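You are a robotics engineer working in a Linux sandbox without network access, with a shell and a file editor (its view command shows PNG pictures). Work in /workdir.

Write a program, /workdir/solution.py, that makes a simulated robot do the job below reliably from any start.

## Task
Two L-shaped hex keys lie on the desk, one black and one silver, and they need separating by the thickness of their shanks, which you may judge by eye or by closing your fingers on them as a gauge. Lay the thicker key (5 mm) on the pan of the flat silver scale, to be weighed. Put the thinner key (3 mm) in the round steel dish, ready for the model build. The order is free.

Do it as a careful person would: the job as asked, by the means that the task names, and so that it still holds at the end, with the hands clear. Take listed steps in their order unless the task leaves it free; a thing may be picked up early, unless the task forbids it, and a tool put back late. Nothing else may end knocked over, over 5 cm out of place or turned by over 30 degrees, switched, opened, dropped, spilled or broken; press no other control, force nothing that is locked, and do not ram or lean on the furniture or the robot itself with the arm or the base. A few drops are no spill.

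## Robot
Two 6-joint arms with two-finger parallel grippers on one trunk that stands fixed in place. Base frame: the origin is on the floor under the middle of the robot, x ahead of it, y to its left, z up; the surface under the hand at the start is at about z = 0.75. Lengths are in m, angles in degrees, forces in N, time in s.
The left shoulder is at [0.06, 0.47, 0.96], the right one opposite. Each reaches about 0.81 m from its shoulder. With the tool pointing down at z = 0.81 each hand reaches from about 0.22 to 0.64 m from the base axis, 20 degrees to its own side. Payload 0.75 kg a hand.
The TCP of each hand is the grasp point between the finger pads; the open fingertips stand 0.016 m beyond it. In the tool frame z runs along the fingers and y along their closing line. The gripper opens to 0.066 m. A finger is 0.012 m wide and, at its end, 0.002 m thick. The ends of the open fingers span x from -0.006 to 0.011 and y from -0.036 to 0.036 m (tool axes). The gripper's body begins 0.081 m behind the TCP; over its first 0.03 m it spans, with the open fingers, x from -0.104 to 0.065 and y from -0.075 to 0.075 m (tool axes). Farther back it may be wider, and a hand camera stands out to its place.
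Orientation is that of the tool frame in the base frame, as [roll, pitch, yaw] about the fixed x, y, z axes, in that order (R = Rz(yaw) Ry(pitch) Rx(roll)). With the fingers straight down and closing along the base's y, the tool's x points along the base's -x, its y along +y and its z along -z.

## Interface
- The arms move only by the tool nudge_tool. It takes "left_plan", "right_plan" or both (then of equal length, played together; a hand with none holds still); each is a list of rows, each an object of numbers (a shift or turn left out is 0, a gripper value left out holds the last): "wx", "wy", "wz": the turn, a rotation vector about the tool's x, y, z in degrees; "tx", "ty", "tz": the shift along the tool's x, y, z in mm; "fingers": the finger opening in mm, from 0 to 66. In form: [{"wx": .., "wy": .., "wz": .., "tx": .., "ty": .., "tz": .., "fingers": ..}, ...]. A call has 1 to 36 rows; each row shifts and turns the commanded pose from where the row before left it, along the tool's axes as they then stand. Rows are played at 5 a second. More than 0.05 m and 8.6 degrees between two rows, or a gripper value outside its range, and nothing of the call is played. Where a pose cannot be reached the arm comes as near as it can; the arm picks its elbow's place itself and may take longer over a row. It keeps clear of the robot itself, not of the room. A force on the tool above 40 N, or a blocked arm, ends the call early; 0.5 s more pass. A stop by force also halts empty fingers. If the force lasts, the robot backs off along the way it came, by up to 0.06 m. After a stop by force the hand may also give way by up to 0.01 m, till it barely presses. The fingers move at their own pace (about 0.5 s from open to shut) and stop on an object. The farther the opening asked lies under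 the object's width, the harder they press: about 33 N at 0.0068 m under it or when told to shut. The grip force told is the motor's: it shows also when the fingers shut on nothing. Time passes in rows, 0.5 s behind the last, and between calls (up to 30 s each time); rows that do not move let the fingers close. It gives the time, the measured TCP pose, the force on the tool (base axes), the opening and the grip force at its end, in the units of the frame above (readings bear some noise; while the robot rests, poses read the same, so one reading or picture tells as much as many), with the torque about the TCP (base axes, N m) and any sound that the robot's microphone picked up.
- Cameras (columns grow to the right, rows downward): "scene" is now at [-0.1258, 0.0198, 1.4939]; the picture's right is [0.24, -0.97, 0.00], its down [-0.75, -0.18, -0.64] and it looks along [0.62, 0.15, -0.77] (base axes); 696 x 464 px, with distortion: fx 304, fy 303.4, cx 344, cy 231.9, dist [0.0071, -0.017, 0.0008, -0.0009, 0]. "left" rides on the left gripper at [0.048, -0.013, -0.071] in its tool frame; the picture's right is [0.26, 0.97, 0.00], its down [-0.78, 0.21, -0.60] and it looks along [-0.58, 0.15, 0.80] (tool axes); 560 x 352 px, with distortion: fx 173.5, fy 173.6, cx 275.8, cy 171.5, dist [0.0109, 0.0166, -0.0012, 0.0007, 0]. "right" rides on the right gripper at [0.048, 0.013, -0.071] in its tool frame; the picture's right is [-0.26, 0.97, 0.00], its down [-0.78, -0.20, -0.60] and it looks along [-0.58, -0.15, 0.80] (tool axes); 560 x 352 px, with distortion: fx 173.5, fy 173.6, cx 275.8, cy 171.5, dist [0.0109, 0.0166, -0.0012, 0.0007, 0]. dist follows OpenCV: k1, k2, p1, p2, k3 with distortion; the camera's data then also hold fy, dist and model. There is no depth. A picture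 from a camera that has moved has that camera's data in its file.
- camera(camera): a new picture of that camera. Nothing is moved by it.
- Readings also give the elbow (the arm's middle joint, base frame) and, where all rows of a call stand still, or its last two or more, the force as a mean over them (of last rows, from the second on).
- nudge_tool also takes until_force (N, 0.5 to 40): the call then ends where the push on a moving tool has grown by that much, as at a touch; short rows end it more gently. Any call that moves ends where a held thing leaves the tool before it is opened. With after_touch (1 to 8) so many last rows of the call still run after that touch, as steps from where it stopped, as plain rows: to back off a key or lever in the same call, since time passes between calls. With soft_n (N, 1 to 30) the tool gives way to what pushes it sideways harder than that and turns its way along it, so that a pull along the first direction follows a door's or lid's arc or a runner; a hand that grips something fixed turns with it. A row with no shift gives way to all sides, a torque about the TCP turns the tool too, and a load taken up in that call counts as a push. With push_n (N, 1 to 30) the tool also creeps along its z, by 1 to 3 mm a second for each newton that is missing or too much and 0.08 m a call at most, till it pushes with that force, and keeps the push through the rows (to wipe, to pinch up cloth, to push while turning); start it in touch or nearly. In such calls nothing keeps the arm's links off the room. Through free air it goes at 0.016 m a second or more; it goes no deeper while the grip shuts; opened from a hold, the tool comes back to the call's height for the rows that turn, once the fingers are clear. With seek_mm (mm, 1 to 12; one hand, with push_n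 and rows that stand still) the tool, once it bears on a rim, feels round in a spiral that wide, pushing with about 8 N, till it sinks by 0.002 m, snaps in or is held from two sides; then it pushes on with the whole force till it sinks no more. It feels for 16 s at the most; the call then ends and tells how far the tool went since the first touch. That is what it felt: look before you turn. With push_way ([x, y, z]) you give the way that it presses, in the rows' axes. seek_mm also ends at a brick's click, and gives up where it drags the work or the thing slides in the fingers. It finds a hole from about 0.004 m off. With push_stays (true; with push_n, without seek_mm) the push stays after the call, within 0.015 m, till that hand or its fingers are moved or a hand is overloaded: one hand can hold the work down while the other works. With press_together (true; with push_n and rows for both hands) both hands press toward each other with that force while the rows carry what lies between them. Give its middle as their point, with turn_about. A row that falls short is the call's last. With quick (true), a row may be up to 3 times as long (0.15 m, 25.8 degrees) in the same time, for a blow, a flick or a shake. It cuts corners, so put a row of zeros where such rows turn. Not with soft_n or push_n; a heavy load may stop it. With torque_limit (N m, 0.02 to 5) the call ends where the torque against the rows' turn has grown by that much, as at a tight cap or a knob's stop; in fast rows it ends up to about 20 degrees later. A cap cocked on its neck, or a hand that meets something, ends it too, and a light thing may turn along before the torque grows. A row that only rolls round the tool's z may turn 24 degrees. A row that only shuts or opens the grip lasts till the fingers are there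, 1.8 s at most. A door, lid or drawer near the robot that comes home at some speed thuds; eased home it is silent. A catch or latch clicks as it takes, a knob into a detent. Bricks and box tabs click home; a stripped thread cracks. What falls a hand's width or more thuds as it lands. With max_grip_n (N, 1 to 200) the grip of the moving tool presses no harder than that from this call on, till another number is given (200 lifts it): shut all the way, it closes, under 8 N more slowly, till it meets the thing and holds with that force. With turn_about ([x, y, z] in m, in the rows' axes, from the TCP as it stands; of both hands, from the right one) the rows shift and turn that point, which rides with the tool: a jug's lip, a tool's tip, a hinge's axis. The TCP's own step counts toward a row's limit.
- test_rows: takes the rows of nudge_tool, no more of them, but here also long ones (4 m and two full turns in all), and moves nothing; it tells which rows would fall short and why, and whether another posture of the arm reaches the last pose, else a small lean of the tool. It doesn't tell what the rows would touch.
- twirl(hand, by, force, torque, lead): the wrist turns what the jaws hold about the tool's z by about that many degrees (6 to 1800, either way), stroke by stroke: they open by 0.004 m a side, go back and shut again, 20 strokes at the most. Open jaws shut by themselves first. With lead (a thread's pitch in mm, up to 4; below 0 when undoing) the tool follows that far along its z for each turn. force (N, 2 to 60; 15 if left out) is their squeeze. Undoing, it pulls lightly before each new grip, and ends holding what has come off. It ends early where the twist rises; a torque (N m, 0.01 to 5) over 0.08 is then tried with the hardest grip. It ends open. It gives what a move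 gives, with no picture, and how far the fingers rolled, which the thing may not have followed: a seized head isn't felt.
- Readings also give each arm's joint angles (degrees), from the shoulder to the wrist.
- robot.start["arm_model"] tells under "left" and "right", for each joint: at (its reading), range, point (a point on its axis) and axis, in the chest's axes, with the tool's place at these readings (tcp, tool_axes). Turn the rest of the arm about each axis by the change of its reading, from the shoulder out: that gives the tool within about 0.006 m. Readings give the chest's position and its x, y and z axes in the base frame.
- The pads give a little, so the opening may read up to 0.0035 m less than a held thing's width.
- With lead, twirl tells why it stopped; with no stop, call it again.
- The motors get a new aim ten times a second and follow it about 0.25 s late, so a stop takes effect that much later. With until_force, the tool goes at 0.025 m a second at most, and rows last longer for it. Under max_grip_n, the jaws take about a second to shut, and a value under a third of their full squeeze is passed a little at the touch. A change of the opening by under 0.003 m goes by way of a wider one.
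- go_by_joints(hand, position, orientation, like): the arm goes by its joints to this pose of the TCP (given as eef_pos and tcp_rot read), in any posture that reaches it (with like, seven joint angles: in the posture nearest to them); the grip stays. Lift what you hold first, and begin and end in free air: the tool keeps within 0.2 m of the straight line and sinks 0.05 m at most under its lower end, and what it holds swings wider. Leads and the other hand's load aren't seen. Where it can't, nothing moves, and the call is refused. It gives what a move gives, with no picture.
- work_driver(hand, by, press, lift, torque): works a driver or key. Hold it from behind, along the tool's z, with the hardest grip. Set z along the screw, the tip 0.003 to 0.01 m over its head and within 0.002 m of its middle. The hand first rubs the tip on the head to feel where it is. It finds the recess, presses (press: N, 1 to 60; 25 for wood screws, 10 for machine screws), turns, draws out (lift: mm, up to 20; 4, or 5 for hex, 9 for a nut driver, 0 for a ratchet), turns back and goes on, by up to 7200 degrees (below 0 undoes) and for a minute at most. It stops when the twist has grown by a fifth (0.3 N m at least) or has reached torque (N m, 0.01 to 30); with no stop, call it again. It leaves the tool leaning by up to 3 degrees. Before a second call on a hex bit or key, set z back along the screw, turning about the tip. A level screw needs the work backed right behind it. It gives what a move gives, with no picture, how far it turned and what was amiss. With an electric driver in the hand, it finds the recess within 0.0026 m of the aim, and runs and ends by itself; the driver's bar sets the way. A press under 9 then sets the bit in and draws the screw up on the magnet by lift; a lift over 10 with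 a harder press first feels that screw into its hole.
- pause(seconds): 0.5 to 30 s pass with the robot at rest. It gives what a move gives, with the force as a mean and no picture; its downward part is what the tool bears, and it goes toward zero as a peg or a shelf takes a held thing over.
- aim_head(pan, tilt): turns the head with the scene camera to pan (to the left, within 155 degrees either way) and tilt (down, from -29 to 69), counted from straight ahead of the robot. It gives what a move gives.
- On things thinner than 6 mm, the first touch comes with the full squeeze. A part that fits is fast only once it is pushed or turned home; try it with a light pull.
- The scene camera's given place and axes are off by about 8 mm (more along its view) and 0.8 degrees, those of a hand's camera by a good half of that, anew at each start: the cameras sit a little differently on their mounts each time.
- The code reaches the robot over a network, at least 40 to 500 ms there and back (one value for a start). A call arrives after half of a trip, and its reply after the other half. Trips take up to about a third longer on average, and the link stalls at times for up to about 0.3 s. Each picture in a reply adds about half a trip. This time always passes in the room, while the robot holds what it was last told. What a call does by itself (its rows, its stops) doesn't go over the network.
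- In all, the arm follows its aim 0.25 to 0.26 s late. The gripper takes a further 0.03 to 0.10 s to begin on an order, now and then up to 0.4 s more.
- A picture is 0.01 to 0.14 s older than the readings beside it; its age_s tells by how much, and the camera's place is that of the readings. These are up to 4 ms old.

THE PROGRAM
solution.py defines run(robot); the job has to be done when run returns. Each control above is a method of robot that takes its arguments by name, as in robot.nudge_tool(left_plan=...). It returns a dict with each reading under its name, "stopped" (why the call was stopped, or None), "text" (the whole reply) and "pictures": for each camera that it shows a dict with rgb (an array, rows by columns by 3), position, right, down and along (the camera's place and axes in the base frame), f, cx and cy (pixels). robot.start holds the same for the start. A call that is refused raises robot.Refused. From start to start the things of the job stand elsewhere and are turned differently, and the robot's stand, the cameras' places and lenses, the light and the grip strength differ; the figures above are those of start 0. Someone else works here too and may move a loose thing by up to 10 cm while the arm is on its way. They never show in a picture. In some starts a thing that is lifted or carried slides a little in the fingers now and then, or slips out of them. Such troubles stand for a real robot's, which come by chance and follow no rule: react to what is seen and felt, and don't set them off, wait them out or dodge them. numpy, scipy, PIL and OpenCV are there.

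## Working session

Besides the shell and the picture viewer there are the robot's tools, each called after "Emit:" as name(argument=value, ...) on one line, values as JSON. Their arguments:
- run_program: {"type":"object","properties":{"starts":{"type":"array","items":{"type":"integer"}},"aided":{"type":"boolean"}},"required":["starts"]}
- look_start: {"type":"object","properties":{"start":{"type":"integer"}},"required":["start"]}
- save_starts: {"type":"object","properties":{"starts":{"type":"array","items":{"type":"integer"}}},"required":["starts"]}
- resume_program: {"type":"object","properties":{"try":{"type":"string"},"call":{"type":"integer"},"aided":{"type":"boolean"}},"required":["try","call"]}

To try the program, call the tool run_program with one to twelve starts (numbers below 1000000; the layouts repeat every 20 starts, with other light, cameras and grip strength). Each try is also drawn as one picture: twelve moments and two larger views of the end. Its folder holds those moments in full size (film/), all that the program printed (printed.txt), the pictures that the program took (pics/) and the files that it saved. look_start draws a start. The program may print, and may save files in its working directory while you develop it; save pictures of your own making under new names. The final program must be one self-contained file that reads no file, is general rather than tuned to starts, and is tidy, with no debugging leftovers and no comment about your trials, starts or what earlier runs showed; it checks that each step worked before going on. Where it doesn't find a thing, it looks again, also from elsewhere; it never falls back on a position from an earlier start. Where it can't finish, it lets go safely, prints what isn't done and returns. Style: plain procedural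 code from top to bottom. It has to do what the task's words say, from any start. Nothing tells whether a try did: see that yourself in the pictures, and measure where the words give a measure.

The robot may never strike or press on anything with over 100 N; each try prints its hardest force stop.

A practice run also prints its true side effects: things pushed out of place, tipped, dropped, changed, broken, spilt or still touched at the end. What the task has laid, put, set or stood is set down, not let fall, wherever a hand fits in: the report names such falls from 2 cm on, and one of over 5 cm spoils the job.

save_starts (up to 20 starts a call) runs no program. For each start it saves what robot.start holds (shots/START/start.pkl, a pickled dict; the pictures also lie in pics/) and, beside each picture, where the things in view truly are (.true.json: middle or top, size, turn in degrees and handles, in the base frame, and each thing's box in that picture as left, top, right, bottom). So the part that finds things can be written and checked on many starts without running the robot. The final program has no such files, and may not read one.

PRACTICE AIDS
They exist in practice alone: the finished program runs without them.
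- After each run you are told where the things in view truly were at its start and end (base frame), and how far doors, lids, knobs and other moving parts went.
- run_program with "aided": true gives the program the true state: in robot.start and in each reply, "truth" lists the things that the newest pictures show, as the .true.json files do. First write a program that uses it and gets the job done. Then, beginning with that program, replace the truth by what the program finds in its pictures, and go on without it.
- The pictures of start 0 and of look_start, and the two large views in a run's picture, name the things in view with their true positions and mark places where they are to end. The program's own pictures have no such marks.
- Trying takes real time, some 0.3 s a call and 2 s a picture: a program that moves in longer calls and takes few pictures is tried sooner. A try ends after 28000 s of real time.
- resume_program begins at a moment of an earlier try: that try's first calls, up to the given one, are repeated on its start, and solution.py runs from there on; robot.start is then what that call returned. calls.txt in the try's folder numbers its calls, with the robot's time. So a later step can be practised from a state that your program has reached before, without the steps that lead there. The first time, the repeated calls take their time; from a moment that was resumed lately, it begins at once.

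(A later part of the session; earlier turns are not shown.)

```bash
cd /workdir/dev; cat build.sh; wc -l part*.py; cat part1.py
```

```text
#!/bin/bash
cd /workdir/dev; cat part1.py part2.py part3.py > sol.py
if [ "$1" = final ]; then cp sol.py ../solution.py; else cat sol.py debug.py $1 > ../solution.py; fi
python3 -m py_compile ../solution.py && rm -rf ../__pycache__
   199 part1.py
   192 part1_v3.py
   178 part2.py
   168 part2_v3.py
   538 part3.py
   369 part3_v1.py
   422 part3_v2.py
   471 part3_v3.py
  2537 total
"""Sort two hex keys by the thickness of their shanks: thick one on the scale, thin one in the dish."""
import itertools

import cv2
import numpy as np
from scipy.spatial.transform import Rotation

# The things (m).
DESK = 0.75
THICKNESS = {"thick": 0.005, "thin": 0.003}
LENGTH = {"thick": 0.090, "thin": 0.061}        # shank, from its free end to the bend
LEG = 0.35                                      # short leg, as a share of the shank
HOLDS = ((0, 0.58), (0, 0.38), (0, 0.78), (0, 0.16), (1, 0.7))      # shank or leg and how far along, best first
SCALE_TOP = DESK + 0.018
SCALE_HALF = (0.11, 0.085)
PAN_HALF = (0.073, 0.07)
PAN_OFFSET = 0.018                              # from the scale's middle, away from its display
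BUTTON = np.array([-0.086, -0.055])             # the scale's tare button, from the scale's middle
DISH_RIM = DESK + 0.021
DISH_FLOOR = DESK + 0.004
DISH_RADIUS = 0.051
PLACE = {"thick": "scale", "thin": "dish"}
NAME = {"thick": "thick key", "thin": "thin key", "scale": "scale", "dish": "dish"}
SEEN_AT = {"thick": DESK + 0.002, "thin": DESK + 0.002, "scale": SCALE_TOP, "dish": DISH_RIM}
SURE = {"thick": 0.55, "thin": 0.5, "scale": 0.2, "dish": 0.25}     # fit from which a thing counts as seen
LINE = 0.016                                    # contrast from which a line in the dish is the key
WORK_AREA = (np.array([0.44, 0.0]), np.array([0.26, 0.55]))         # middle and half size

# The robot (m, degrees; finger openings in mm).
SHOULDER = {"left": np.array([0.06, 0.47, 0.96]), "right": np.array([0.06, -0.47, 0.96])}
TIP = 0.016                                     # from the TCP to the fingertips
PINCH = np.array([0.0027, 0, TIP])              # between the fingertips, in the tool frame
HAND_LENGTH = 0.216                             # from the wrist to the fingertips
ARM_LENGTH = 0.606                              # from the shoulder to the wrist, in two equal links
PLATFORM = 0.232                                # the gripper's body has to stay ahead of this x
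DOWN = np.diag([-1.0, 1.0, -1.0])
WIDE, NARROW, SHUT = 66, 22, 0
EMPTY = 0.0005                                  # an opening under this holds nothing
GAUGE = 0.0034                                  # an opening over this holds the thick key
CARRY = DESK + 0.038                            # clears the scale and the dish
ROOM = 0.012                                    # enough between the fingers and an edge
EASY = 7                                        # cost up to which one hand both picks and lays
ROUNDS = 12
HEAD_VIEWS = ((0, 55), (-15, 48), (15, 60))
SEARCH_SPOTS = ((0.33, 0.1), (0.33, 0.32), (0.48, 0.12), (0.5, 0.32))


# ---------------------------------------------------------------- geometry

def wrap(angle):
    return (angle + 180.0) % 360.0 - 180.0


def unit(angle):
    return np.array([np.cos(np.radians(angle)), np.sin(np.radians(angle))])


def level_axes(angle):
    return np.array([unit(angle), unit(angle + 90)])


def distance(a, b):
    return float(np.hypot(a[0] - b[0], a[1] - b[1]))


def bearing(hand, point):
    """Direction from the hand's shoulder to a point."""
    return np.degrees(np.arctan2(point[1] - SHOULDER[hand][1], point[0] - SHOULDER[hand][0]))


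# A pose is [x, y, z, heading, lean x, lean y]: the place between the fingertips, the way that the
# side without the camera faces, and the degrees by which the fingers point off straight down.

def pose_axes(pose):
    lean = Rotation.from_rotvec([pose[5], -pose[4], 0], degrees=True)
    return (lean * Rotation.from_euler("z", pose[3], degrees=True)).as_matrix() @ DOWN


def raised(pose, by):
    return pose + [0, 0, by, 0, 0, 0]


def leaning(heading, pitch, roll):
    """Lean in the base frame from a pitch along the heading and a roll to its left."""
    return (pitch * unit(heading) + roll * unit(heading + 90)).T


def pitch_and_roll(pose, heading):
    return pose[4:] @ unit(heading), pose[4:] @ unit(heading + 90)


def wrist_place(hand, poses):
    """Where the wrist is, counted from the shoulder."""
    lean = np.radians(poses[..., 4:])
    tilt = np.linalg.norm(lean, axis=-1, keepdims=True)
    fingers = np.concatenate([lean * np.sinc(tilt / np.pi), -np.cos(tilt)], axis=-1)
    return poses[..., :3] - HAND_LENGTH * fingers - SHOULDER[hand]


def joint_angles(hand, pose):
    """Swing of the arm, lift of the upper arm, half the elbow's bend, and the wrist's three angles."""
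    x, y, z = wrist_place(hand, pose)
    stretch = min(np.linalg.norm([x, y, z]) / ARM_LENGTH, 1)
    swing, slope, bend = np.degrees([np.arctan2(y, x), np.arctan2(z, np.hypot(x, y)), np.arccos(stretch)])
    pitch, roll = pitch_and_roll(pose, swing)
    return np.array([swing, slope + bend, bend, pose[3] - swing, pitch - slope + bend, roll])


def joint_pose(hand, angles):
    swing, lift, bend, turn, pitch, roll = angles
    level, up = ARM_LENGTH * np.cos(np.radians(bend)) * unit(lift - bend)
    pose = np.r_[0, 0, 0, swing + turn, leaning(swing, pitch + lift - 2 * bend, roll)]
    pose[:3] = np.r_[level * unit(swing), up] - wrist_place(hand, pose)
    return pose


def tool_pose(reading, hand):
    axes = Rotation.from_euler("xyz", reading[hand + "_tcp_rot"], degrees=True).as_matrix()
    return np.array(reading[hand + "_eef_pos"]), axes


def measured(state, hand):
    tcp, axes = tool_pose(state["reading"], hand)
    tip = tcp + axes @ PINCH
    lean = np.degrees(axes[:2, 2]) / np.sinc(np.arccos(min(-axes[2, 2], 1)) / np.pi)
    level = Rotation.from_rotvec([-lean[1], lean[0], 0], degrees=True).apply(-axes[:, 0])
    outward = bearing(hand, tip)
    return np.array([*tip, outward + wrap(np.degrees(np.arctan2(level[1], level[0])) - outward), *lean])


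def opening(state, hand):
    return state["reading"][hand + "_gripper_width"]


# ---------------------------------------------------------------- pictures

def project(view, points):
    """Pixels (column, row) of points in the base frame."""
    ray = points - view["position"]
    depth = np.maximum(ray @ view["along"], 1e-3)
    x, y = ray @ view["right"] / depth, ray @ view["down"] / depth
    k1, k2, p1, p2, k3 = view["dist"]
    r2 = np.minimum(x * x + y * y, 5.0)
    gain = 1 + r2 * (k1 + r2 * (k2 + r2 * k3))
    column = view["cx"] + view["f"] * (x * gain + 2 * p1 * x * y + p2 * (r2 + 2 * x * x))
    row = view["cy"] + view["fy"] * (y * gain + p1 * (r2 + 2 * y * y) + 2 * p2 * x * y)
    return np.clip(np.stack([column, row], -1), -5000, 5000).astype(np.float32)


def sample(image, pixels):
    """Values of an image at a table of (column, row); zero outside it."""
    parts = [cv2.remap(image, pixels[i:i + 30000].astype(np.float32), None, cv2.INTER_LINEAR)
             for i in range(0, len(pixels), 30000)]
    return np.concatenate(parts)


def brightness(view):
    return np.log(view["rgb"].astype(np.float32).mean(2) + 25)


def finger_edges(width, backs):
    """Front and inner edge of each finger at these distances behind its tip (tool frame)."""
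    backs = np.asarray(backs)[:, None]
    for side in (-1, 1):
        front = [0.0073, side * (width / 2 + 0.0024), TIP] + backs * [0.2, side * 0.45, -1]
        inner = [-0.002, side * width / 2, TIP] + backs * [-0.42, side * 0.13, -1]
        yield side, front, inner


def mount_error(view, tcp, axes, width):
    """How far a hand camera sits from its given place (tool frame), from the open fingers' outline."""
    points, outward = [], []
    for side, front, inner in finger_edges(width, np.linspace(0, 0.018, 10)):
        end = [[x, side * width / 2, TIP] for x in np.linspace(-0.001, 0.006, 5)]
        points += [*front[1:], *inner[1:], *end]
        outward += [[1, 0.3 * side, 0]] * 9 + [[-0.3, -side, 0]] * 9 + [[0, -side, 0]] * 5
    points, outward = np.array(points), np.array(outward) * 0.0007
    light = cv2.GaussianBlur(brightness(view), (0, 0), 0.8)
    best = np.zeros(3)
    for step, count in ((0.0012, 10), (0.0003, 5)):
        shifts = best + step * np.array(list(itertools.product(range(-count, count + 1), repeat=3)))
        outside, inside = (sample(light, project(view, tcp + (points + way - shifts[:, None]) @ axes.T))
                           for way in (outward, -outward))
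        contrast = np.tanh((outside - inside) / 0.8).mean(1)
        best = shifts[np.argmax(contrast - 100 * (shifts ** 2).sum(1))]
    return best, contrast.max()


def past_fingers(view, tcp, axes, width):
    """Mask of the pixels that the fingers leave free."""
    free = np.ones(view["rgb"].shape[:2], np.uint8)
    for side, front, inner in finger_edges(width, [0, 0.025, 0.05]):
        flank = [[0.014, side * (width / 2 + y), z] for y, z in ((0.026, -0.025), (0.042, -0.04))]
        root = [[x, side * (width / 2 + y), -0.065] for x, y in ((0.02, 0.045), (-0.04, 0.01))]
        outline = project(view, tcp + np.vstack([front[:2], flank, root, inner[::-1]]) @ axes.T)
        cv2.fillPoly(free, [outline.astype(np.int32)], 0)
    return cv2.erode(free, np.ones((5, 5), np.uint8))
```

```bash
cd /workdir/dev; cat part2.py
```

```text
def top_view(view, centre, half, step, height):
    """The picture as seen from above on a level plane: columns run along x, rows along y."""
    xs, ys = (np.arange(c - h, c + h, step) for c, h in zip(centre, half))
    x, y = np.meshgrid(xs, ys)
    pixels = project(view, np.stack([x, y, np.full_like(x, height)], -1))
    light = cv2.remap(brightness(view), pixels, None, cv2.INTER_CUBIC, borderMode=cv2.BORDER_REPLICATE)
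    seen = cv2.remap(view["free"], pixels, None, cv2.INTER_NEAREST)
    return light, cv2.erode(seen, np.ones((3, 3), np.uint8)).astype(np.float32), np.array([xs[0], ys[0]])


def slopes(light, spread):
    """Steepness at each pixel, and its direction as cosine and sine of twice the angle."""
    gx, gy = (cv2.Scharr(light, cv2.CV_32F, *d) / 32 for d in ((1, 0), (0, 1)))
    c, s, total = (cv2.GaussianBlur(a, (0, 0), spread) for a in (gx * gx - gy * gy, 2 * gx * gy, gx * gx + gy * gy))
    return np.hypot(gx, gy), c / (total + 1e-9), s / (total + 1e-9)


def line_field(light, seen, step):
    """Marks thin lines, darker or brighter than the ground on both sides."""
    light = cv2.GaussianBlur(light, (0, 0), 0.0008 / step)
    disc = cv2.getStructuringElement(cv2.MORPH_ELLIPSE, (int(0.006 / step) * 2 + 1,) * 2)
    ground = cv2.morphologyEx(light, cv2.MORPH_CLOSE, disc)
    seen = seen * (ground > np.percentile(light[seen > 0], 75) - 1.1)
    bright = light - cv2.medianBlur((light * 40).astype(np.uint8), int(0.008 / step) * 2 + 1) / np.float32(40)
    bright = np.minimum(bright, cv2.morphologyEx(light, cv2.MORPH_TOPHAT, disc))
    depth = np.maximum(np.maximum(ground - light, bright) - 0.015, 0)
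    strength = depth / (0.05 + 0.3 * cv2.dilate(depth, disc) + 0.7 * depth) * seen
    strength = cv2.GaussianBlur(strength, (0, 0), 0.0007 / step)
    _, c, s = slopes(light, 0.002 / step)
    return np.dstack([strength * c, strength * s, strength, seen])


def edge_field(light, seen, step):
    """Marks sharp edges."""
    steep, c, s = slopes(cv2.GaussianBlur(light, (0, 0), 0.6), 1.0)
    steep = steep * seen
    strength = steep / (6.0 * step + cv2.dilate(steep, np.ones((3, 3), np.uint8)))
    strength = cv2.GaussianBlur(strength * steep / (steep + 6.0 * step), (0, 0), 0.8)
    return np.dstack([strength * c, strength * s, strength, seen])


# A shape is a table of points: x, y, direction across its outline there, weight.
# Points of negative weight lie where the ground has to be plain.

def key_shape(kind, side):
    """From the middle of the shank: x toward the bend, the short leg toward y * side."""
    shank = [(x, 0, 90, 0.6 / 14) for x in np.linspace(-0.47, 0.41, 14)]
    leg = [(0.5, y, 0, 0.4 / 5) for y in np.linspace(0.11, LEG - 0.03, 5)]
    ends = [(x, y, 0, -0.07) for x, y in ((-0.59, 0), (-0.67, 0), (0.64, 0), (0.72, 0), (0.5, -0.14),
                                          (0.5, -0.22), (0.5, LEG + 0.09), (0.5, LEG + 0.17))]
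    flanks = [(x, y, 0, -0.05) for x in (-0.4, -0.2, 0, 0.2) for y in (-0.16, 0.16)]
    return np.array(shank + leg + ends + flanks) * [LENGTH[kind], LENGTH[kind] * side, 1, 1]


def dish_shape():
    rim = [(*DISH_RADIUS * unit(a), a, 1 / 40) for a in range(0, 360, 9)]
    around = [(*1.22 * DISH_RADIUS * unit(a), 0, -0.4 / 20) for a in range(0, 360, 18)]
    return np.array(rim + around)


def scale_shape():
    """From the middle of the scale: x away from its display."""
    a, b = SCALE_HALF
    ends = [(s * a, y, 0, 0.2 / 9) for s in (-1, 1) for y in np.linspace(0.015 - b, b - 0.015, 9)]
    sides = [(x, s * b, 90, 0.22 / 11) for s in (-1, 1) for x in np.linspace(0.015 - a, a - 0.015, 11)]
    corners = [(p * (a - 0.005), q * (b - 0.005), 45 * p * q, 0.02) for p in (-1, 1) for q in (-1, 1)]
    button = [(*(BUTTON + 0.009 * unit(t)), t, 0.01) for t in range(0, 360, 45)]
    pan = [(x, y, 0, -0.03) for x in (-0.04, 0, 0.04, 0.08) for y in (-0.055, 0, 0.055)]
    return np.array(ends + sides + corners + button + pan)


def placed(points, poses):
    """Where a shape's points lie at each pose: x, y, yaw, size, and the shear and stretch of a thing seen aslant."""
    px, py, yaw, size, shear, stretch = poses.T.astype(np.float32)[:, :, None]
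    x, y = points.T.astype(np.float32)
    x, y = x + shear * y, stretch * y
    c, s = size * np.cos(np.radians(yaw)), size * np.sin(np.radians(yaw))
    return np.stack([px + c * x - s * y, py + s * x + c * y], -1)


def rate(field, corner, step, shape, poses, least_seen):
    """How well the shape fits at each pose."""
    across, weight = np.radians(shape[:, 2]), shape[:, 3]
    found = sample(field, (placed(shape[:, :2], poses) - corner.astype(np.float32)) / step)
    skew = np.outer(np.arctan2(poses[:, 4], poses[:, 5]), np.cos(across) ** 2)
    on, twice = weight > 0, (2 * (np.radians(poses[:, 2:3]) + across - skew)).astype(np.float32)
    fit = (found[..., 0] * np.cos(twice) + found[..., 1] * np.sin(twice))[:, on] @ weight[on]
    clutter = found[:, ~on, 2] @ weight[~on]
    seen = found[:, on, 3] @ weight[on]
    return (fit + clutter) / np.maximum(0.25 + 0.75 * seen, least_seen)


def match(field, corner, step, shape, anchors, score, aslant):
    """Best fits of a shape, as (score, pose): tried with an anchor point on each marked pixel, then refined."""
    marked = np.hypot(field[..., 0], field[..., 1])
    rows, columns = np.nonzero((marked > 0.2) & (marked > 0.85 * cv2.dilate(marked, np.ones((3, 3), np.uint8))))
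    if len(rows) == 0:
        return []
    stride = 1 + len(rows) // 6000
    rows, columns = rows[::stride], columns[::stride]
    smooth = cv2.GaussianBlur(field, (0, 0), 0.004 / step)[rows, columns]
    across = np.degrees(np.arctan2(smooth[:, 1], smooth[:, 0])) / 2
    poses = []
    for (x, y, direction, _), turn in itertools.product(shape[anchors], (-3, 0, 3, 177, 180, 183)):
        yaw = across - direction + turn
        place = corner + step * np.c_[columns, rows] - x * unit(yaw).T - y * unit(yaw + 90).T
        poses.append(np.c_[place, yaw, np.tile([1, 0, 1], (len(yaw), 1))])
    poses = np.vstack(poses)
    scores = score(shape, poses)
    ways = [(0, -1, 1)] * 4 + [(0, -1, 1) if aslant else (0,)] * 2
    moves = np.array(list(itertools.product(*ways))) * [step, step, 1.5, 0.025, 0.12, 0.1]
    play = np.array([0.22 if aslant else 0.12, 0.7, 0.45])
    fits = []
    for _ in range(8):
        pose = poses[np.argmax(scores)]
        scores[(np.hypot(*(poses[:, :2] - pose[:2]).T) < 0.008) & (abs(wrap(poses[:, 2] - pose[2])) < 20)] = -9
        for reach in (2, 1, 1, 1, 0.5, 0.5, 0.25, 0.25):
            tries = pose + reach * moves
            tries[:, 3:] = np.clip(tries[:, 3:], [1, 0, 1] - play, [1, 0, 1] + play)
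            pose = tries[np.argmax(score(shape, tries))]
        fits.append((float(score(shape, pose[None])[0]), pose))
    return fits


def line_in_dish(view, dish):
    """Contrast of the clearest long straight line on the floor of the dish."""
    light = top_view(view, dish["at"], (0.05, 0.05), 0.001, DISH_FLOOR + 0.002)[0]
    detail = cv2.GaussianBlur(light, (0, 0), 0.7) - cv2.GaussianBlur(light, (0, 0), 2.0)
    along, across = np.meshgrid(np.arange(-20, 21), np.arange(-24, 24.1, 0.5))
    best = 0
    for angle, shift in itertools.product(range(0, 180, 2), (-9, 0, 9)):
        lines = sample(detail, 50 + (along + shift)[..., None] * unit(angle) + across[..., None] * unit(angle + 90))
        low, high = np.percentile(lines, (30, 70), axis=1)
        best = max(best, low.max(), -high.min())
    return best


def find(view, kinds, centre, half, height, expected=None, aslant=False):
    """Things of these kinds on a level plane within `half` of `centre`, the surest first.

    With `expected`, a thing that is partly hidden will do, and one near that pose is preferred.
    With `aslant`, a key need not lie flat."""
    def score(shape, poses):
        cost = (poses[:, 3:] - [1, 0, 1]) ** 2 @ [2 if aslant else 5, 0.2, 0.3]
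        if expected is not None:
            cost += 0.1 * np.tanh(np.hypot(*(poses[:, :2] - expected["at"]).T) / 0.04) - 0.05
            if expected["kind"] != "dish":
                cost += 0.1 * np.tanh(abs(wrap(poses[:, 2] - expected["yaw"])) / 40)
        return rate(field, corner, step, shape, poses, 0.85 if expected is None else 0.6) - cost

    keys = kinds[0] in THICKNESS
    step = (0.001 if keys else 0.0015) * (1.5 if view["far"] else 1)
    margin = 0.12 if kinds[0] == "scale" else 0.06
    light, seen, corner = top_view(view, centre, np.add(half, margin) * np.ones(2), step, height)
    if seen.sum() < 500:
        return []
    field = (line_field if keys else edge_field)(light, seen, step)
    things = []
    for kind, side in itertools.product(kinds, (1, -1) if keys else (1,)):
        if keys:
            shape, anchors = key_shape(kind, side), [3, 10]
        else:
            shape, anchors = (dish_shape(), [0]) if kind == "dish" else (scale_shape(), [4, 13, 22, 26, 33, 37])
        for fit, pose in match(field, corner, step, shape, anchors, score, aslant):
            thing = {"kind": kind, "score": fit, "at": pose[:2], "yaw": wrap(pose[2]), "height": height,
                     "far": view["far"], "aslant": aslant}
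            if keys:        # its free end, its bend and the end of its short leg
                corners = LENGTH[kind] * np.array([[-0.5, 0], [0.5, 0], [0.5, LEG * side]])
                thing["points"] = placed(corners, pose[None])[0].astype(float)
            if np.all(abs(pose[:2] - centre) < half):
                things.append(thing)
    apart = []
    for thing in sorted(things, key=lambda t: -t["score"]):
        if all(distance(thing["at"], other["at"]) > 0.035 for other in apart):
            apart.append(thing)
    return apart
```

```bash
cd /workdir/dev; cat part3.py
```

```text
def head_picture(robot, state, pan, tilt):
    """A picture whose camera place is shifted so that it agrees with what the hands have seen."""
    state["reading"] = robot.aim_head(pan=pan, tilt=tilt)
    view = robot.camera(camera="scene")["pictures"]["scene"]
    position = view["position"] + np.r_[state["head_offset"], 0]
    return dict(view, far=True, position=position, free=np.ones(view["rgb"].shape[:2], np.uint8))


def hand_picture(robot, state, hand):
    """A picture whose camera place is set right against the hand's own fingers."""
    view = robot.camera(camera=hand)["pictures"][hand]
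    tcp, axes = tool_pose(state["reading"], hand)
    width = opening(state, hand)
    if width > 0.05:
        state["mount"][hand] = max(state["mount"][hand], mount_error(view, tcp, axes, width), key=lambda m: m[1])
    view = dict(view, far=False, position=view["position"] + axes @ state["mount"][hand][0])
    return dict(view, free=past_fingers(view, tcp, axes, width))


def spot(view, thing, half=0.14):
    """The thing as this picture shows it, or None. For a key that has not moved, a poorer fit will do."""
    kind = thing["kind"]
    kinds = tuple(THICKNESS) if kind in THICKNESS and thing["far"] else (kind,)
    for found in find(view, kinds, thing["at"], half, thing["height"], thing, thing["aslant"]):
        unmoved = kind in THICKNESS and distance(found["at"], thing["at"]) < 0.025
        if found["kind"] == kind and found["score"] > SURE[kind] * (0.85 if unmoved else 1):
            return {**thing, **found}
    return None


# ---------------------------------------------------------------- moving

def rows_to(start, goal, step):
    change = goal - start
    angle = abs(change[3]) + np.hypot(*change[4:])
    count = int(max(np.linalg.norm(change[:3]) / step, angle / 7.5)) + 1
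    frames = [(p[:3] - pose_axes(p) @ PINCH, pose_axes(p)) for p in np.linspace(start, goal, count + 1)]
    rows = []
    for (tcp, axes), (next_tcp, next_axes) in zip(frames, frames[1:]):
        shift = axes.T @ (next_tcp - tcp) * 1000
        twist = Rotation.from_matrix(axes.T @ next_axes).as_rotvec(degrees=True)
        rows.append(dict(zip(("tx", "ty", "tz", "wx", "wy", "wz"), map(float, (*shift, *twist)))))
    return rows


# The soft joints trail their command. The shoulder does so by degrees, and differently up and down:
# these two lags are measured as the arm moves, and the command leads by them.

def shoulder_lag(state, hand):
    return joint_angles(hand, state["aim"][hand])[1] - joint_angles(hand, measured(state, hand))[1]


def with_lag(state, hand, lag):
    """The present command, changed at the shoulder alone so that it leads by this much."""
    angles = joint_angles(hand, state["aim"][hand])
    angles[1] += lag - shoulder_lag(state, hand)
    return joint_pose(hand, angles)


def command(robot, state, hand, stations, fingers=None, step=0.03, rest=1):
    """Moves the commanded pose through the stations. False if the move was cut short."""
    path = [state["aim"][hand], *stations]
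    rows = [row for start, goal in zip(path, stations) for row in rows_to(start, goal, step)]
    rows += [{} for _ in range(rest)]
    if fingers is not None:
        rows[0]["fingers"] = fingers
    for first in range(0, len(rows), 36):
        reading = state["reading"] = robot.nudge_tool(**{hand + "_plan": rows[first:first + 36]})
        if reading["stopped"] or "out of reach" in reading["text"]:
            state["aim"][hand] = measured(state, hand)
            if not reading["stopped"]:
                way = "up" if joint_angles(hand, path[-1])[1] > joint_angles(hand, path[0])[1] else "down"
                state["aim"][hand] = with_lag(state, hand, state["lags"][hand][way])
            return False
    state["aim"][hand] = path[-1]
    return True


def go(robot, state, hand, pose, fingers=None, within=0.012, step=0.03):
    """Brings the fingertips to a pose; gives up when stopped for the second time."""
    wanted, lead, lags = joint_angles(hand, pose), np.zeros(6), state["lags"][hand]
    stops = 0
    for _ in range(5):
        travel = (wanted - joint_angles(hand, measured(state, hand)))[1]
        way = "up" if travel > 0 else "down"
        lead[1] = lags[way] if abs(travel) > 0.3 else shoulder_lag(state, hand) + travel
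        stations = [with_lag(state, hand, lead[1]), joint_pose(hand, wanted + lead)]
        if command(robot, state, hand, stations, fingers, step):
            lead += wanted - joint_angles(hand, measured(state, hand))
            if 0.3 < abs(travel) < 15:
                lags[way] = np.clip(lead[1], *((0, 4) if way == "up" else (-2.5, 1.5)))
        else:
            stops += 1
        if stops > 1 or np.linalg.norm((measured(state, hand) - pose)[:3]) < within:
            break


def touch_down(robot, state, hand, surface):
    """Sinks in small steps till the hand stops following. Gives how far over the surface that was."""
    lag = state["lags"][hand]["down"]
    heights = [measured(state, hand)[2]]
    aim = with_lag(state, hand, min(lag, shoulder_lag(state, hand)))
    while heights[-1] > surface - 0.025 and len(heights) < 25:
        aim = raised(aim, -0.003)
        if not command(robot, state, hand, [aim], rest=0):
            break
        heights.append(measured(state, hand)[2])
        under_way = heights[0] - heights[-1] > 0.004 or shoulder_lag(state, hand) < lag - 1.2
        stalled = under_way and len(heights) > 2 and heights[-3] - heights[-1] < 0.0015
        pressing = state["reading"][hand + "_wrist_force"][2] > 16 and heights[-2] - heights[-1] < 0.002
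        if stalled or pressing:
            break
    return heights[-1] - surface


def ease_off(robot, state, hand):
    """Takes the weight off the fingertips without lifting them."""
    lags = state["lags"][hand]
    command(robot, state, hand, [with_lag(state, hand, 0.6 * lags["down"] + 0.4 * lags["up"])], rest=0)


def rise(robot, state, hand, height):
    pose = measured(state, hand)
    if pose[2] < height - 0.015:
        inward = -0.15 * (height - pose[2]) * unit(bearing(hand, pose))
        go(robot, state, hand, pose + [*inward, height - pose[2], 0, 0, 0], within=0.02)


def park(robot, state, hand):
    """Takes the empty hand up and aside, out of the head camera's view of the work."""
    pose = np.array([0.3, 0.9 * SHOULDER[hand][1], 0.98, 0, 0, 0])
    if np.linalg.norm(measured(state, hand)[:3] - pose[:3]) > 0.04:
        rise(robot, state, hand, DESK + 0.13)
        go(robot, state, hand, pose, WIDE, within=0.03, step=0.04)


# ---------------------------------------------------------------- choosing poses

def platform_gap(poses):
    """How much nearer to the robot's platform the hand could come."""
    x, _, z, heading, lean_x, _ = poses.T
    return x - 0.1 * np.radians(lean_x) - 0.022 * abs(unit(heading)[1]) + 0.4 * (z - DESK) - PLATFORM


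def strain(hand, poses):
    """Grows as the arm stretches out, winds up its wrist or nears the platform; over 20 a pose is of no use."""
    span = np.linalg.norm(wrist_place(hand, poses), axis=1)
    winding = abs(poses[:, 3] - bearing(hand, poses.T))
    gap = platform_gap(poses)
    effort = (np.maximum(span - 0.56, 0) / 0.018) ** 2 + (winding / 200) ** 2 + (np.minimum(gap - 0.01, 0) / 0.007) ** 2
    return effort + 30 * ((span > 0.592) | (winding > 150) | (gap < 0))


def easiest(hand, poses, costs):
    """The best of these poses and its cost, or no pose if the arm cannot work in any."""
    costs = costs + np.maximum(strain(hand, poses), strain(hand, raised(poses, 0.03)))
    best = np.argmin(costs)
    return (poses[best] if costs[best] < 20 else None), costs[best]


def grip_line(key):
    """Where the key is to be held, and the way that it runs there."""
    part, share = key["hold"]
    start, end = key["points"][part:part + 2]
    return start + share * (end - start), np.degrees(np.arctan2(end[1] - start[1], end[0] - start[0]))


def outside(place, points):
    """How far these points lie outside the outline of the scale or the dish."""
    if place["kind"] == "dish":
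        return np.linalg.norm(points - place["at"], axis=1) - DISH_RADIUS
    return np.max(abs((points - place["at"]) @ level_axes(place["yaw"]).T) - SCALE_HALF, axis=1)


def finger_room(state, key):
    """How far the open fingertips stay from the edges of the scale and the dish, and from the button."""
    at, yaw = grip_line(key)
    tips = at + np.array(list(itertools.product((-0.007, 0.007), (-0.015, 0, 0.015)))) @ level_axes(yaw)
    room = ROOM
    for place in state["places"].values():
        gaps = outside(place, tips)
        room = min(room, max(gaps.min(), -gaps.max()))
        if place["kind"] == "scale":
            button = place["at"] + BUTTON @ level_axes(place["yaw"])
            room = min(room, 3 * (np.linalg.norm(tips - button, axis=1).min() - 0.016))
    return room


def with_hold(state, key):
    """The key with a hold that is in reach, leaves the fingers room and has not just failed."""
    options = [dict(key, hold=hold) for hold in HOLDS]
    rooms = np.array([finger_room(state, option) for option in options])
    doubts = [sum(distance(grip_line(option)[0], at) < 0.01 for at in state["tried"])
              + 5 * all(grip_pose(hand, option)[0] is None for hand in SHOULDER) for option in options]
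    best = options[np.argmax(rooms - 0.002 * np.arange(len(HOLDS)) - 0.015 * np.array(doubts))]
    return dict(best, at_edge=rooms.min() < ROOM)


def grip_pose(hand, key, present=None):
    """Fingers across the key, as upright as the reach allows and not far from the present heading."""
    flip, pitch, roll = np.array(list(itertools.product((0, 180), range(-24, 25, 3), range(-14, 15, 2)))).T
    at, yaw = grip_line(key)
    heading = bearing(hand, at) + wrap(yaw + flip - bearing(hand, at))
    poses = np.c_[np.tile([*at, key["height"] - 0.002], (len(flip), 1)), heading, leaning(heading, pitch, roll)]
    turning = 0 if present is None else ((heading - present) / 400) ** 2
    return easiest(hand, poses, (pitch / 12) ** 2 + (roll / 5) ** 2 + turning)


def target(place):
    """Where on a place the middle of the key belongs, and how far toward the arm it may lie instead."""
    if place["kind"] == "scale":
        return np.array([*(place["at"] + PAN_OFFSET * unit(place["yaw"])), SCALE_TOP]), 0.016
    return np.array([*place["at"], DISH_FLOOR if place["kind"] == "dish" else DESK]), 0.0


def lay_pose(hand, key, grip, place):
    """Lays the held part level on the place; for reach, the hand may roll about it with the other part up."""
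    middle, slack = target(place)
    outward = bearing(hand, middle)
    along, across = level_axes(grip[3]) @ ([0.5, 0.1, 0.4] @ key["points"] - grip_line(key)[0])
    options = itertools.product(range(-150, 151, 10), (-4, 0, 4), range(0, 37, 2), (0, 0.5 * slack, slack))
    turn, pitch, roll, nearer = np.array(list(options)).T
    heading = outward + turn
    at = middle[:2] - np.outer(nearer, unit(outward)) - (along * unit(heading) + across * unit(heading + 90)).T
    held_pitch, held_roll = pitch_and_roll(grip, grip[3])
    full_roll = held_roll + np.sign(across) * roll
    poses = np.c_[at, np.full(len(turn), middle[2]), heading, leaning(heading, held_pitch + pitch, full_roll)]
    lifted = roll * max(abs(across) / 0.013, 1)
    costs = (pitch / 4) ** 2 + (lifted / 16) ** 2 + (nearer / 0.012) ** 2 + ((heading - grip[3]) / 150) ** 2
    return easiest(hand, poses, costs + 30 * (abs(full_roll) > 30))


def look_pose(hand, thing, away):
    """The hand points just short of the thing from this far away, which keeps the fingers from hiding it."""
    outward = bearing(hand, thing["at"])
    lean = np.arange(0, 41, 2.0)
    back = np.outer(away * (np.sin(np.radians(lean)) + 0.1), unit(outward))
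    poses = np.c_[thing["at"] - back, thing["height"] + away * np.cos(np.radians(lean)),
                  np.full(len(lean), outward), np.outer(lean, unit(outward))]
    return poses[np.argmin(strain(hand, poses) + (lean / 20) ** 2)]


def other(hand):
    return "left" if hand == "right" else "right"


def nearest_hand(thing):
    return min(SHOULDER, key=lambda hand: distance(SHOULDER[hand], thing["at"]))


def picking_hand(key, layer):
    """The hand that is to lay the key, unless the key lies too far from it."""
    return layer if grip_pose(layer, key)[1] < max(EASY, grip_pose(other(layer), key)[1]) else other(layer)


# ---------------------------------------------------------------- looking

def look_over(robot, state, pan, tilt):
    for hand in SHOULDER:
        park(robot, state, hand)
    return head_picture(robot, state, pan, tilt)


def look_from(robot, state, hand, thing, away):
    park(robot, state, other(hand))
    rise(robot, state, hand, DESK + 0.09)
    go(robot, state, hand, look_pose(hand, thing, away), WIDE, within=0.03, step=0.04)
    return hand_picture(robot, state, hand)


def candidates(state, view, kind, centre, half):
    """What may be the thing in this picture, the likeliest first."""
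    left_at = state["left_at"].get(kind)
    kinds = tuple(THICKNESS) if kind in THICKNESS else (kind,)
    things = []
    for thing in find(view, kinds, centre, half, SEEN_AT[kind], aslant=left_at is not None):
        if thing["kind"] != kind or thing["score"] < 0.7 * SURE[kind]:
            continue
        if kind in THICKNESS:
            if "scale" in state["places"]:      # a key that lies on it is measured again at that height
                share = np.clip(0.5 - outside(state["places"]["scale"], thing["points"]) / 0.02, 0, 1).mean()
                thing["height"] += share * (SCALE_TOP - DESK)
                thing = share and spot(view, thing, 0.03) or thing
            thing = with_hold(state, thing)
        if left_at is not None:
            thing["score"] += 0.2 * np.exp(-(distance(thing["at"], left_at) / 0.07) ** 2)
        things.append(thing)
    return [(thing, view) for thing in sorted(things, key=lambda t: -t["score"])]


def sightings(robot, state, kind, overview):
    """Yields what may be the thing, with its picture: from the head in several directions, then from the hands."""
    def from_above(at):
        area = {"at": np.array(at), "height": DESK}
        view = look_from(robot, state, nearest_hand(area), area, 0.2)
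        return candidates(state, view, kind, area["at"], 0.18)[:1]

    doubtful = []
    for direction in HEAD_VIEWS:
        view = overview if direction == HEAD_VIEWS[0] else look_over(robot, state, *direction)
        seen = candidates(state, view, kind, *WORK_AREA)
        yield from (pair for pair in seen[:2] if pair[0]["score"] > 1.1 * SURE[kind])
        doubtful += seen
    if kind in state["left_at"]:
        yield from from_above(state["left_at"][kind])
    yield from sorted(doubtful, key=lambda pair: -pair[0]["score"])[:5]
    for side, (x, y) in itertools.product((1, -1), SEARCH_SPOTS):
        yield from from_above((x, side * y))


def locate(robot, state, kind, overview, hand_for):
    """Finds a thing and confirms it from close by. Gives it, its picture, the hand, and the first sighting."""
    checked = []
    for guess, view in sightings(robot, state, kind, overview):
        if kind == "scale" and guess["score"] > SURE[kind]:
            return guess, view, hand_for(guess), guess
        if all(distance(guess["at"], earlier["at"]) > 0.03 or guess["score"] > earlier["score"] + 0.1
               for earlier in checked):
            checked.append(guess)
            hand = hand_for(guess)
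            for away in (0.12, 0.22):
                view = look_from(robot, state, hand, guess, away)
                thing = spot(view, guess)
                if thing and thing["score"] + guess["score"] > 2.2 * SURE[kind]:
                    return thing, view, hand, guess
    print(f"The {NAME[kind]} is not to be seen.")
    return None, None, None, None


def free_spot(overview, giver):
    """A bare patch of the desk where one hand can leave a key for the other, or None."""
    step = 0.003
    light, seen, corner = top_view(overview, *WORK_AREA, step, DESK)
    steep = slopes(cv2.GaussianBlur(light, (0, 0), 1.0), 1.0)[0]
    bare = (steep < 0.025) & (light > np.percentile(light, 75) - 0.45) & (seen > 0)
    room = cv2.distanceTransform(np.pad(bare.astype(np.uint8), 1), cv2.DIST_L2, 5)[1:-1, 1:-1] * step
    rows, columns = np.nonzero(room > 0.045)
    if len(rows) == 0:
        return None
    spots = corner + step * np.c_[columns, rows]
    giving, taking = (np.hypot(*(spots - SHOULDER[hand][:2]).T) for hand in (giver, other(giver)))
    cost = np.maximum(np.maximum(giving - 0.04, taking), 0.54) - 2 * np.minimum(room[rows, columns], 0.075)
    return {"kind": "desk", "at": spots[np.argmin(cost + np.maximum(PLATFORM + 0.08 - spots[:, 0], 0))], "far": True}


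def lies_on(view, kind, place):
    """Whether the picture shows the key lying where it belongs."""
    if place["kind"] == "dish":
        return line_in_dish(view, place) > LINE
    middle = target(place)[0][:2]
    return any(key["score"] > SURE[kind] and np.all(abs((key["points"] - middle) @ level_axes(place["yaw"]).T) < PAN_HALF)
               for key in find(view, (kind,), middle, 0.07, SCALE_TOP + 0.002))


# ---------------------------------------------------------------- handling

def holds(state, hand):
    return EMPTY < opening(state, hand) < 0.008


def line_up(robot, state, hand, key):
    """Brings the open fingers just over the key, by eye. Gives the key and the grip pose, or None, None."""
    low = False
    for _ in range(7):
        grip = grip_pose(hand, key, measured(state, hand)[3])[0]
        if grip is None:
            break
        hover = max(0.018, DISH_RIM + 0.012 - grip[2] if key["at_edge"] or key["aslant"] else 0)
        above = raised(grip, hover if low else 0.05)
        go(robot, state, hand, above, NARROW if low else WIDE, within=0.003 if low else 0.008)
        found = spot(hand_picture(robot, state, hand), key, 0.022)
        if found is None and not (key["aslant"] and key["at_edge"]):    # an edge may hide part of a fallen key
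            break
        key, here = found or key, measured(state, hand)
        at, yaw = grip_line(key)
        along, across = abs(level_axes(here[3]) @ (at - here[:2]))
        askew = abs(wrap(2 * (yaw - here[3]))) / 2
        if low and across < 0.004 and along < 0.007 and askew < 6:
            return key, np.r_[here[:2], grip[2], here[3:]]
        low = np.hypot(along, across) < 0.02 and askew < 20
    print(f"The fingers could not be lined up with the {NAME[key['kind']]}; looking again.")
    return None, None


def let_go(robot, state, hand):
    """Opens the resting fingers a little and backs away along them."""
    ease_off(robot, state, hand)
    command(robot, state, hand, [], 13, rest=4)
    pose = measured(state, hand)
    go(robot, state, hand, np.r_[pose[:3] - 0.04 * pose_axes(pose)[:, 2], pose[3:]], within=0.015, step=0.012)


def draw_out(robot, state, hand, key):
    """Slides a key on the desk away from the scale or the dish, since it may reach under their overhang."""
    pose = measured(state, hand)
    for place in state["places"].values():
        beside = pose[2] < DESK + 0.01 and outside(place, pose[None, :2])[0] > -0.005
        if beside and outside(place, np.vstack([key["points"], key["at"]])).min() < 0.01:
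            away = 0.045 * (key["at"] - place["at"]) / distance(key["at"], place["at"])
            go(robot, state, hand, pose + [*away, 0.002, 0, 0, 0], step=0.01)


def pick_up(robot, state, hand, key, grip):
    """Shuts the fingers on the shank and gauges it. Gives the height to carry it at, or None."""
    gap = touch_down(robot, state, hand, grip[2])
    if gap < 0.016:
        resting = raised(state["aim"][hand], 0.002)
        ease_off(robot, state, hand)
        command(robot, state, hand, [], 9, rest=3)
        command(robot, state, hand, [resting])
        if not command(robot, state, hand, [], SHUT, rest=5):
            command(robot, state, hand, [], SHUT, rest=5)
        # A key propped on an edge sits deeper in the pads, where they are no gauge.
        if holds(state, hand) and (key["at_edge"] or (opening(state, hand) > GAUGE) == (key["kind"] == "thick")):
            print(f"Holding the {NAME[key['kind']]}; the fingers read {1000 * opening(state, hand):.1f} mm.")
            draw_out(robot, state, hand, key)
            return CARRY + np.clip(gap, 0 if key["at_edge"] else -0.008, 0.008)
    print(f"No good grip on the {NAME[key['kind']]}.")
    let_go(robot, state, hand)
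    return None


def carry(robot, state, hand, pose, height):
    """Lifts the key and takes it low over the desk to above a pose, its shank level. False if it is lost."""
    start, goal = (np.r_[p[:2], height, p[3], pitch_and_roll(p, p[3])] for p in (measured(state, hand), pose))
    count = int(max(distance(start, goal) / 0.06, abs(goal[3] - start[3]) / 35)) + 1
    for station in np.linspace(start, goal, count + 1):
        station[4:] = leaning(*station[3:])
        wrist = wrist_place(hand, station)
        station[:3] -= wrist * max(1 - 0.592 / np.linalg.norm(wrist), 0)
        station[0] -= min(platform_gap(station), 0)
        go(robot, state, hand, station, within=0.008, step=0.015)
        if not holds(state, hand):
            print("The key slipped from the fingers.")
            return False
    return True


def set_down(robot, state, hand, pose, highest):
    """Lowers the key till it rests and lets go. False if it meets something at the wrong height."""
    go(robot, state, hand, raised(pose, 0.018), within=0.004)
    if holds(state, hand) and not -0.014 < touch_down(robot, state, hand, pose[2]) < highest and holds(state, hand):
        return False
    let_go(robot, state, hand)
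    return True


def lay(robot, state, hand, key, grip, height, place):
    """Carries the key over the place, looks whether that has moved, and sets it down. False if it did not."""
    for _ in range(3):
        pose = lay_pose(hand, key, grip, place)[0]
        if pose is None or not carry(robot, state, hand, pose, height):
            return False
        found = None
        if place["kind"] != "desk":
            view = head_picture(robot, state, *HEAD_VIEWS[0]) if place["far"] else hand_picture(robot, state, hand)
            found = spot(view, place)
        shift, place = (found or place)["at"] - place["at"], found or place
        if np.hypot(*shift) < 0.015:
            highest = 0.014 if place["kind"] == "dish" else 0.022
            return set_down(robot, state, hand, pose + [*shift, 0, 0, 0, 0], highest)
    return False


def shifted(place, offset):
    return place and dict(place, at=place["at"] + offset * place["far"])


def deliver(robot, state, kind):
    """True if the key lies on its place. If not, one go at taking it there, or to where that can be done from."""
    overview = look_over(robot, state, *HEAD_VIEWS[0])
    place, view, layer, first_seen = locate(robot, state, PLACE[kind], overview, nearest_hand)
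    if place is None:
        return False
    state["places"][place["kind"]] = first_seen
    if kind in state["left_at"] and lies_on(view, kind, place):
        return True

    key, _, hand, first_seen = locate(robot, state, kind, overview, lambda seen: picking_hand(seen, layer))
    if key is None:
        return False
    if place["kind"] == "dish" and outside(place, key["points"]).max() < 0:
        return True
    if hand == layer and picking_hand(key, layer) != layer:
        hand = other(layer)
        key = spot(look_from(robot, state, hand, key, 0.12), key) or key
    state["tried"].append(grip_line(key)[0])
    key, grip = line_up(robot, state, hand, key)
    if key is None:
        return False

    # Head and hand place the key a little differently; the same then holds for a place that the head saw.
    offset = (key["at"] - first_seen["at"]) * first_seen["far"]
    if np.hypot(*offset) > 0.05:
        return False
    state["head_offset"] = state["head_offset"] + offset
    state["places"] = {name: shifted(seen, offset) for name, seen in state["places"].items()}
    place = shifted(place, offset)
    if hand != layer or lay_pose(hand, key, grip, place)[0] is None:
        place = shifted(free_spot(overview, hand), offset)
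    if place is None or lay_pose(hand, key, grip, place)[0] is None:
        return False
    height = pick_up(robot, state, hand, key, grip)
    if height is not None:
        state["tried"].clear()
        laid = lay(robot, state, hand, key, grip, height, place)
        if not laid and holds(state, hand) and carry(robot, state, hand, grip, height):
            put_away(robot, state, hand)
        state["left_at"][kind] = measured(state, hand)[:2]
    return False


def put_away(robot, state, hand):
    """Sets a held key down where the hand is."""
    if holds(state, hand):
        touch_down(robot, state, hand, DESK)
        let_go(robot, state, hand)


def run(robot):
    state = {"reading": robot.start, "places": {}, "left_at": {}, "tried": [], "head_offset": np.zeros(2)}
    state["aim"] = {hand: measured(state, hand) for hand in SHOULDER}
    state["lags"] = {hand: {"up": 1.6, "down": -0.4} for hand in SHOULDER}
    state["mount"] = {hand: (np.zeros(3), 0.3) for hand in SHOULDER}
    done, in_a_row = dict.fromkeys(THICKNESS, False), 0
    try:
        for kind in ROUNDS * list(THICKNESS):
            done[kind] = deliver(robot, state, kind)
            in_a_row = in_a_row + 1 if done[kind] else 0
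            if in_a_row == len(done):
                break
    except robot.Refused as refusal:
        print(f"The robot refused a call: {refusal}")
    for hand in SHOULDER:
        put_away(robot, state, hand)
        park(robot, state, hand)
    for kind in THICKNESS:
        print(f"{'Done' if done[kind] else 'Not done'}: the {NAME[kind]} to the {NAME[PLACE[kind]]}.")
```

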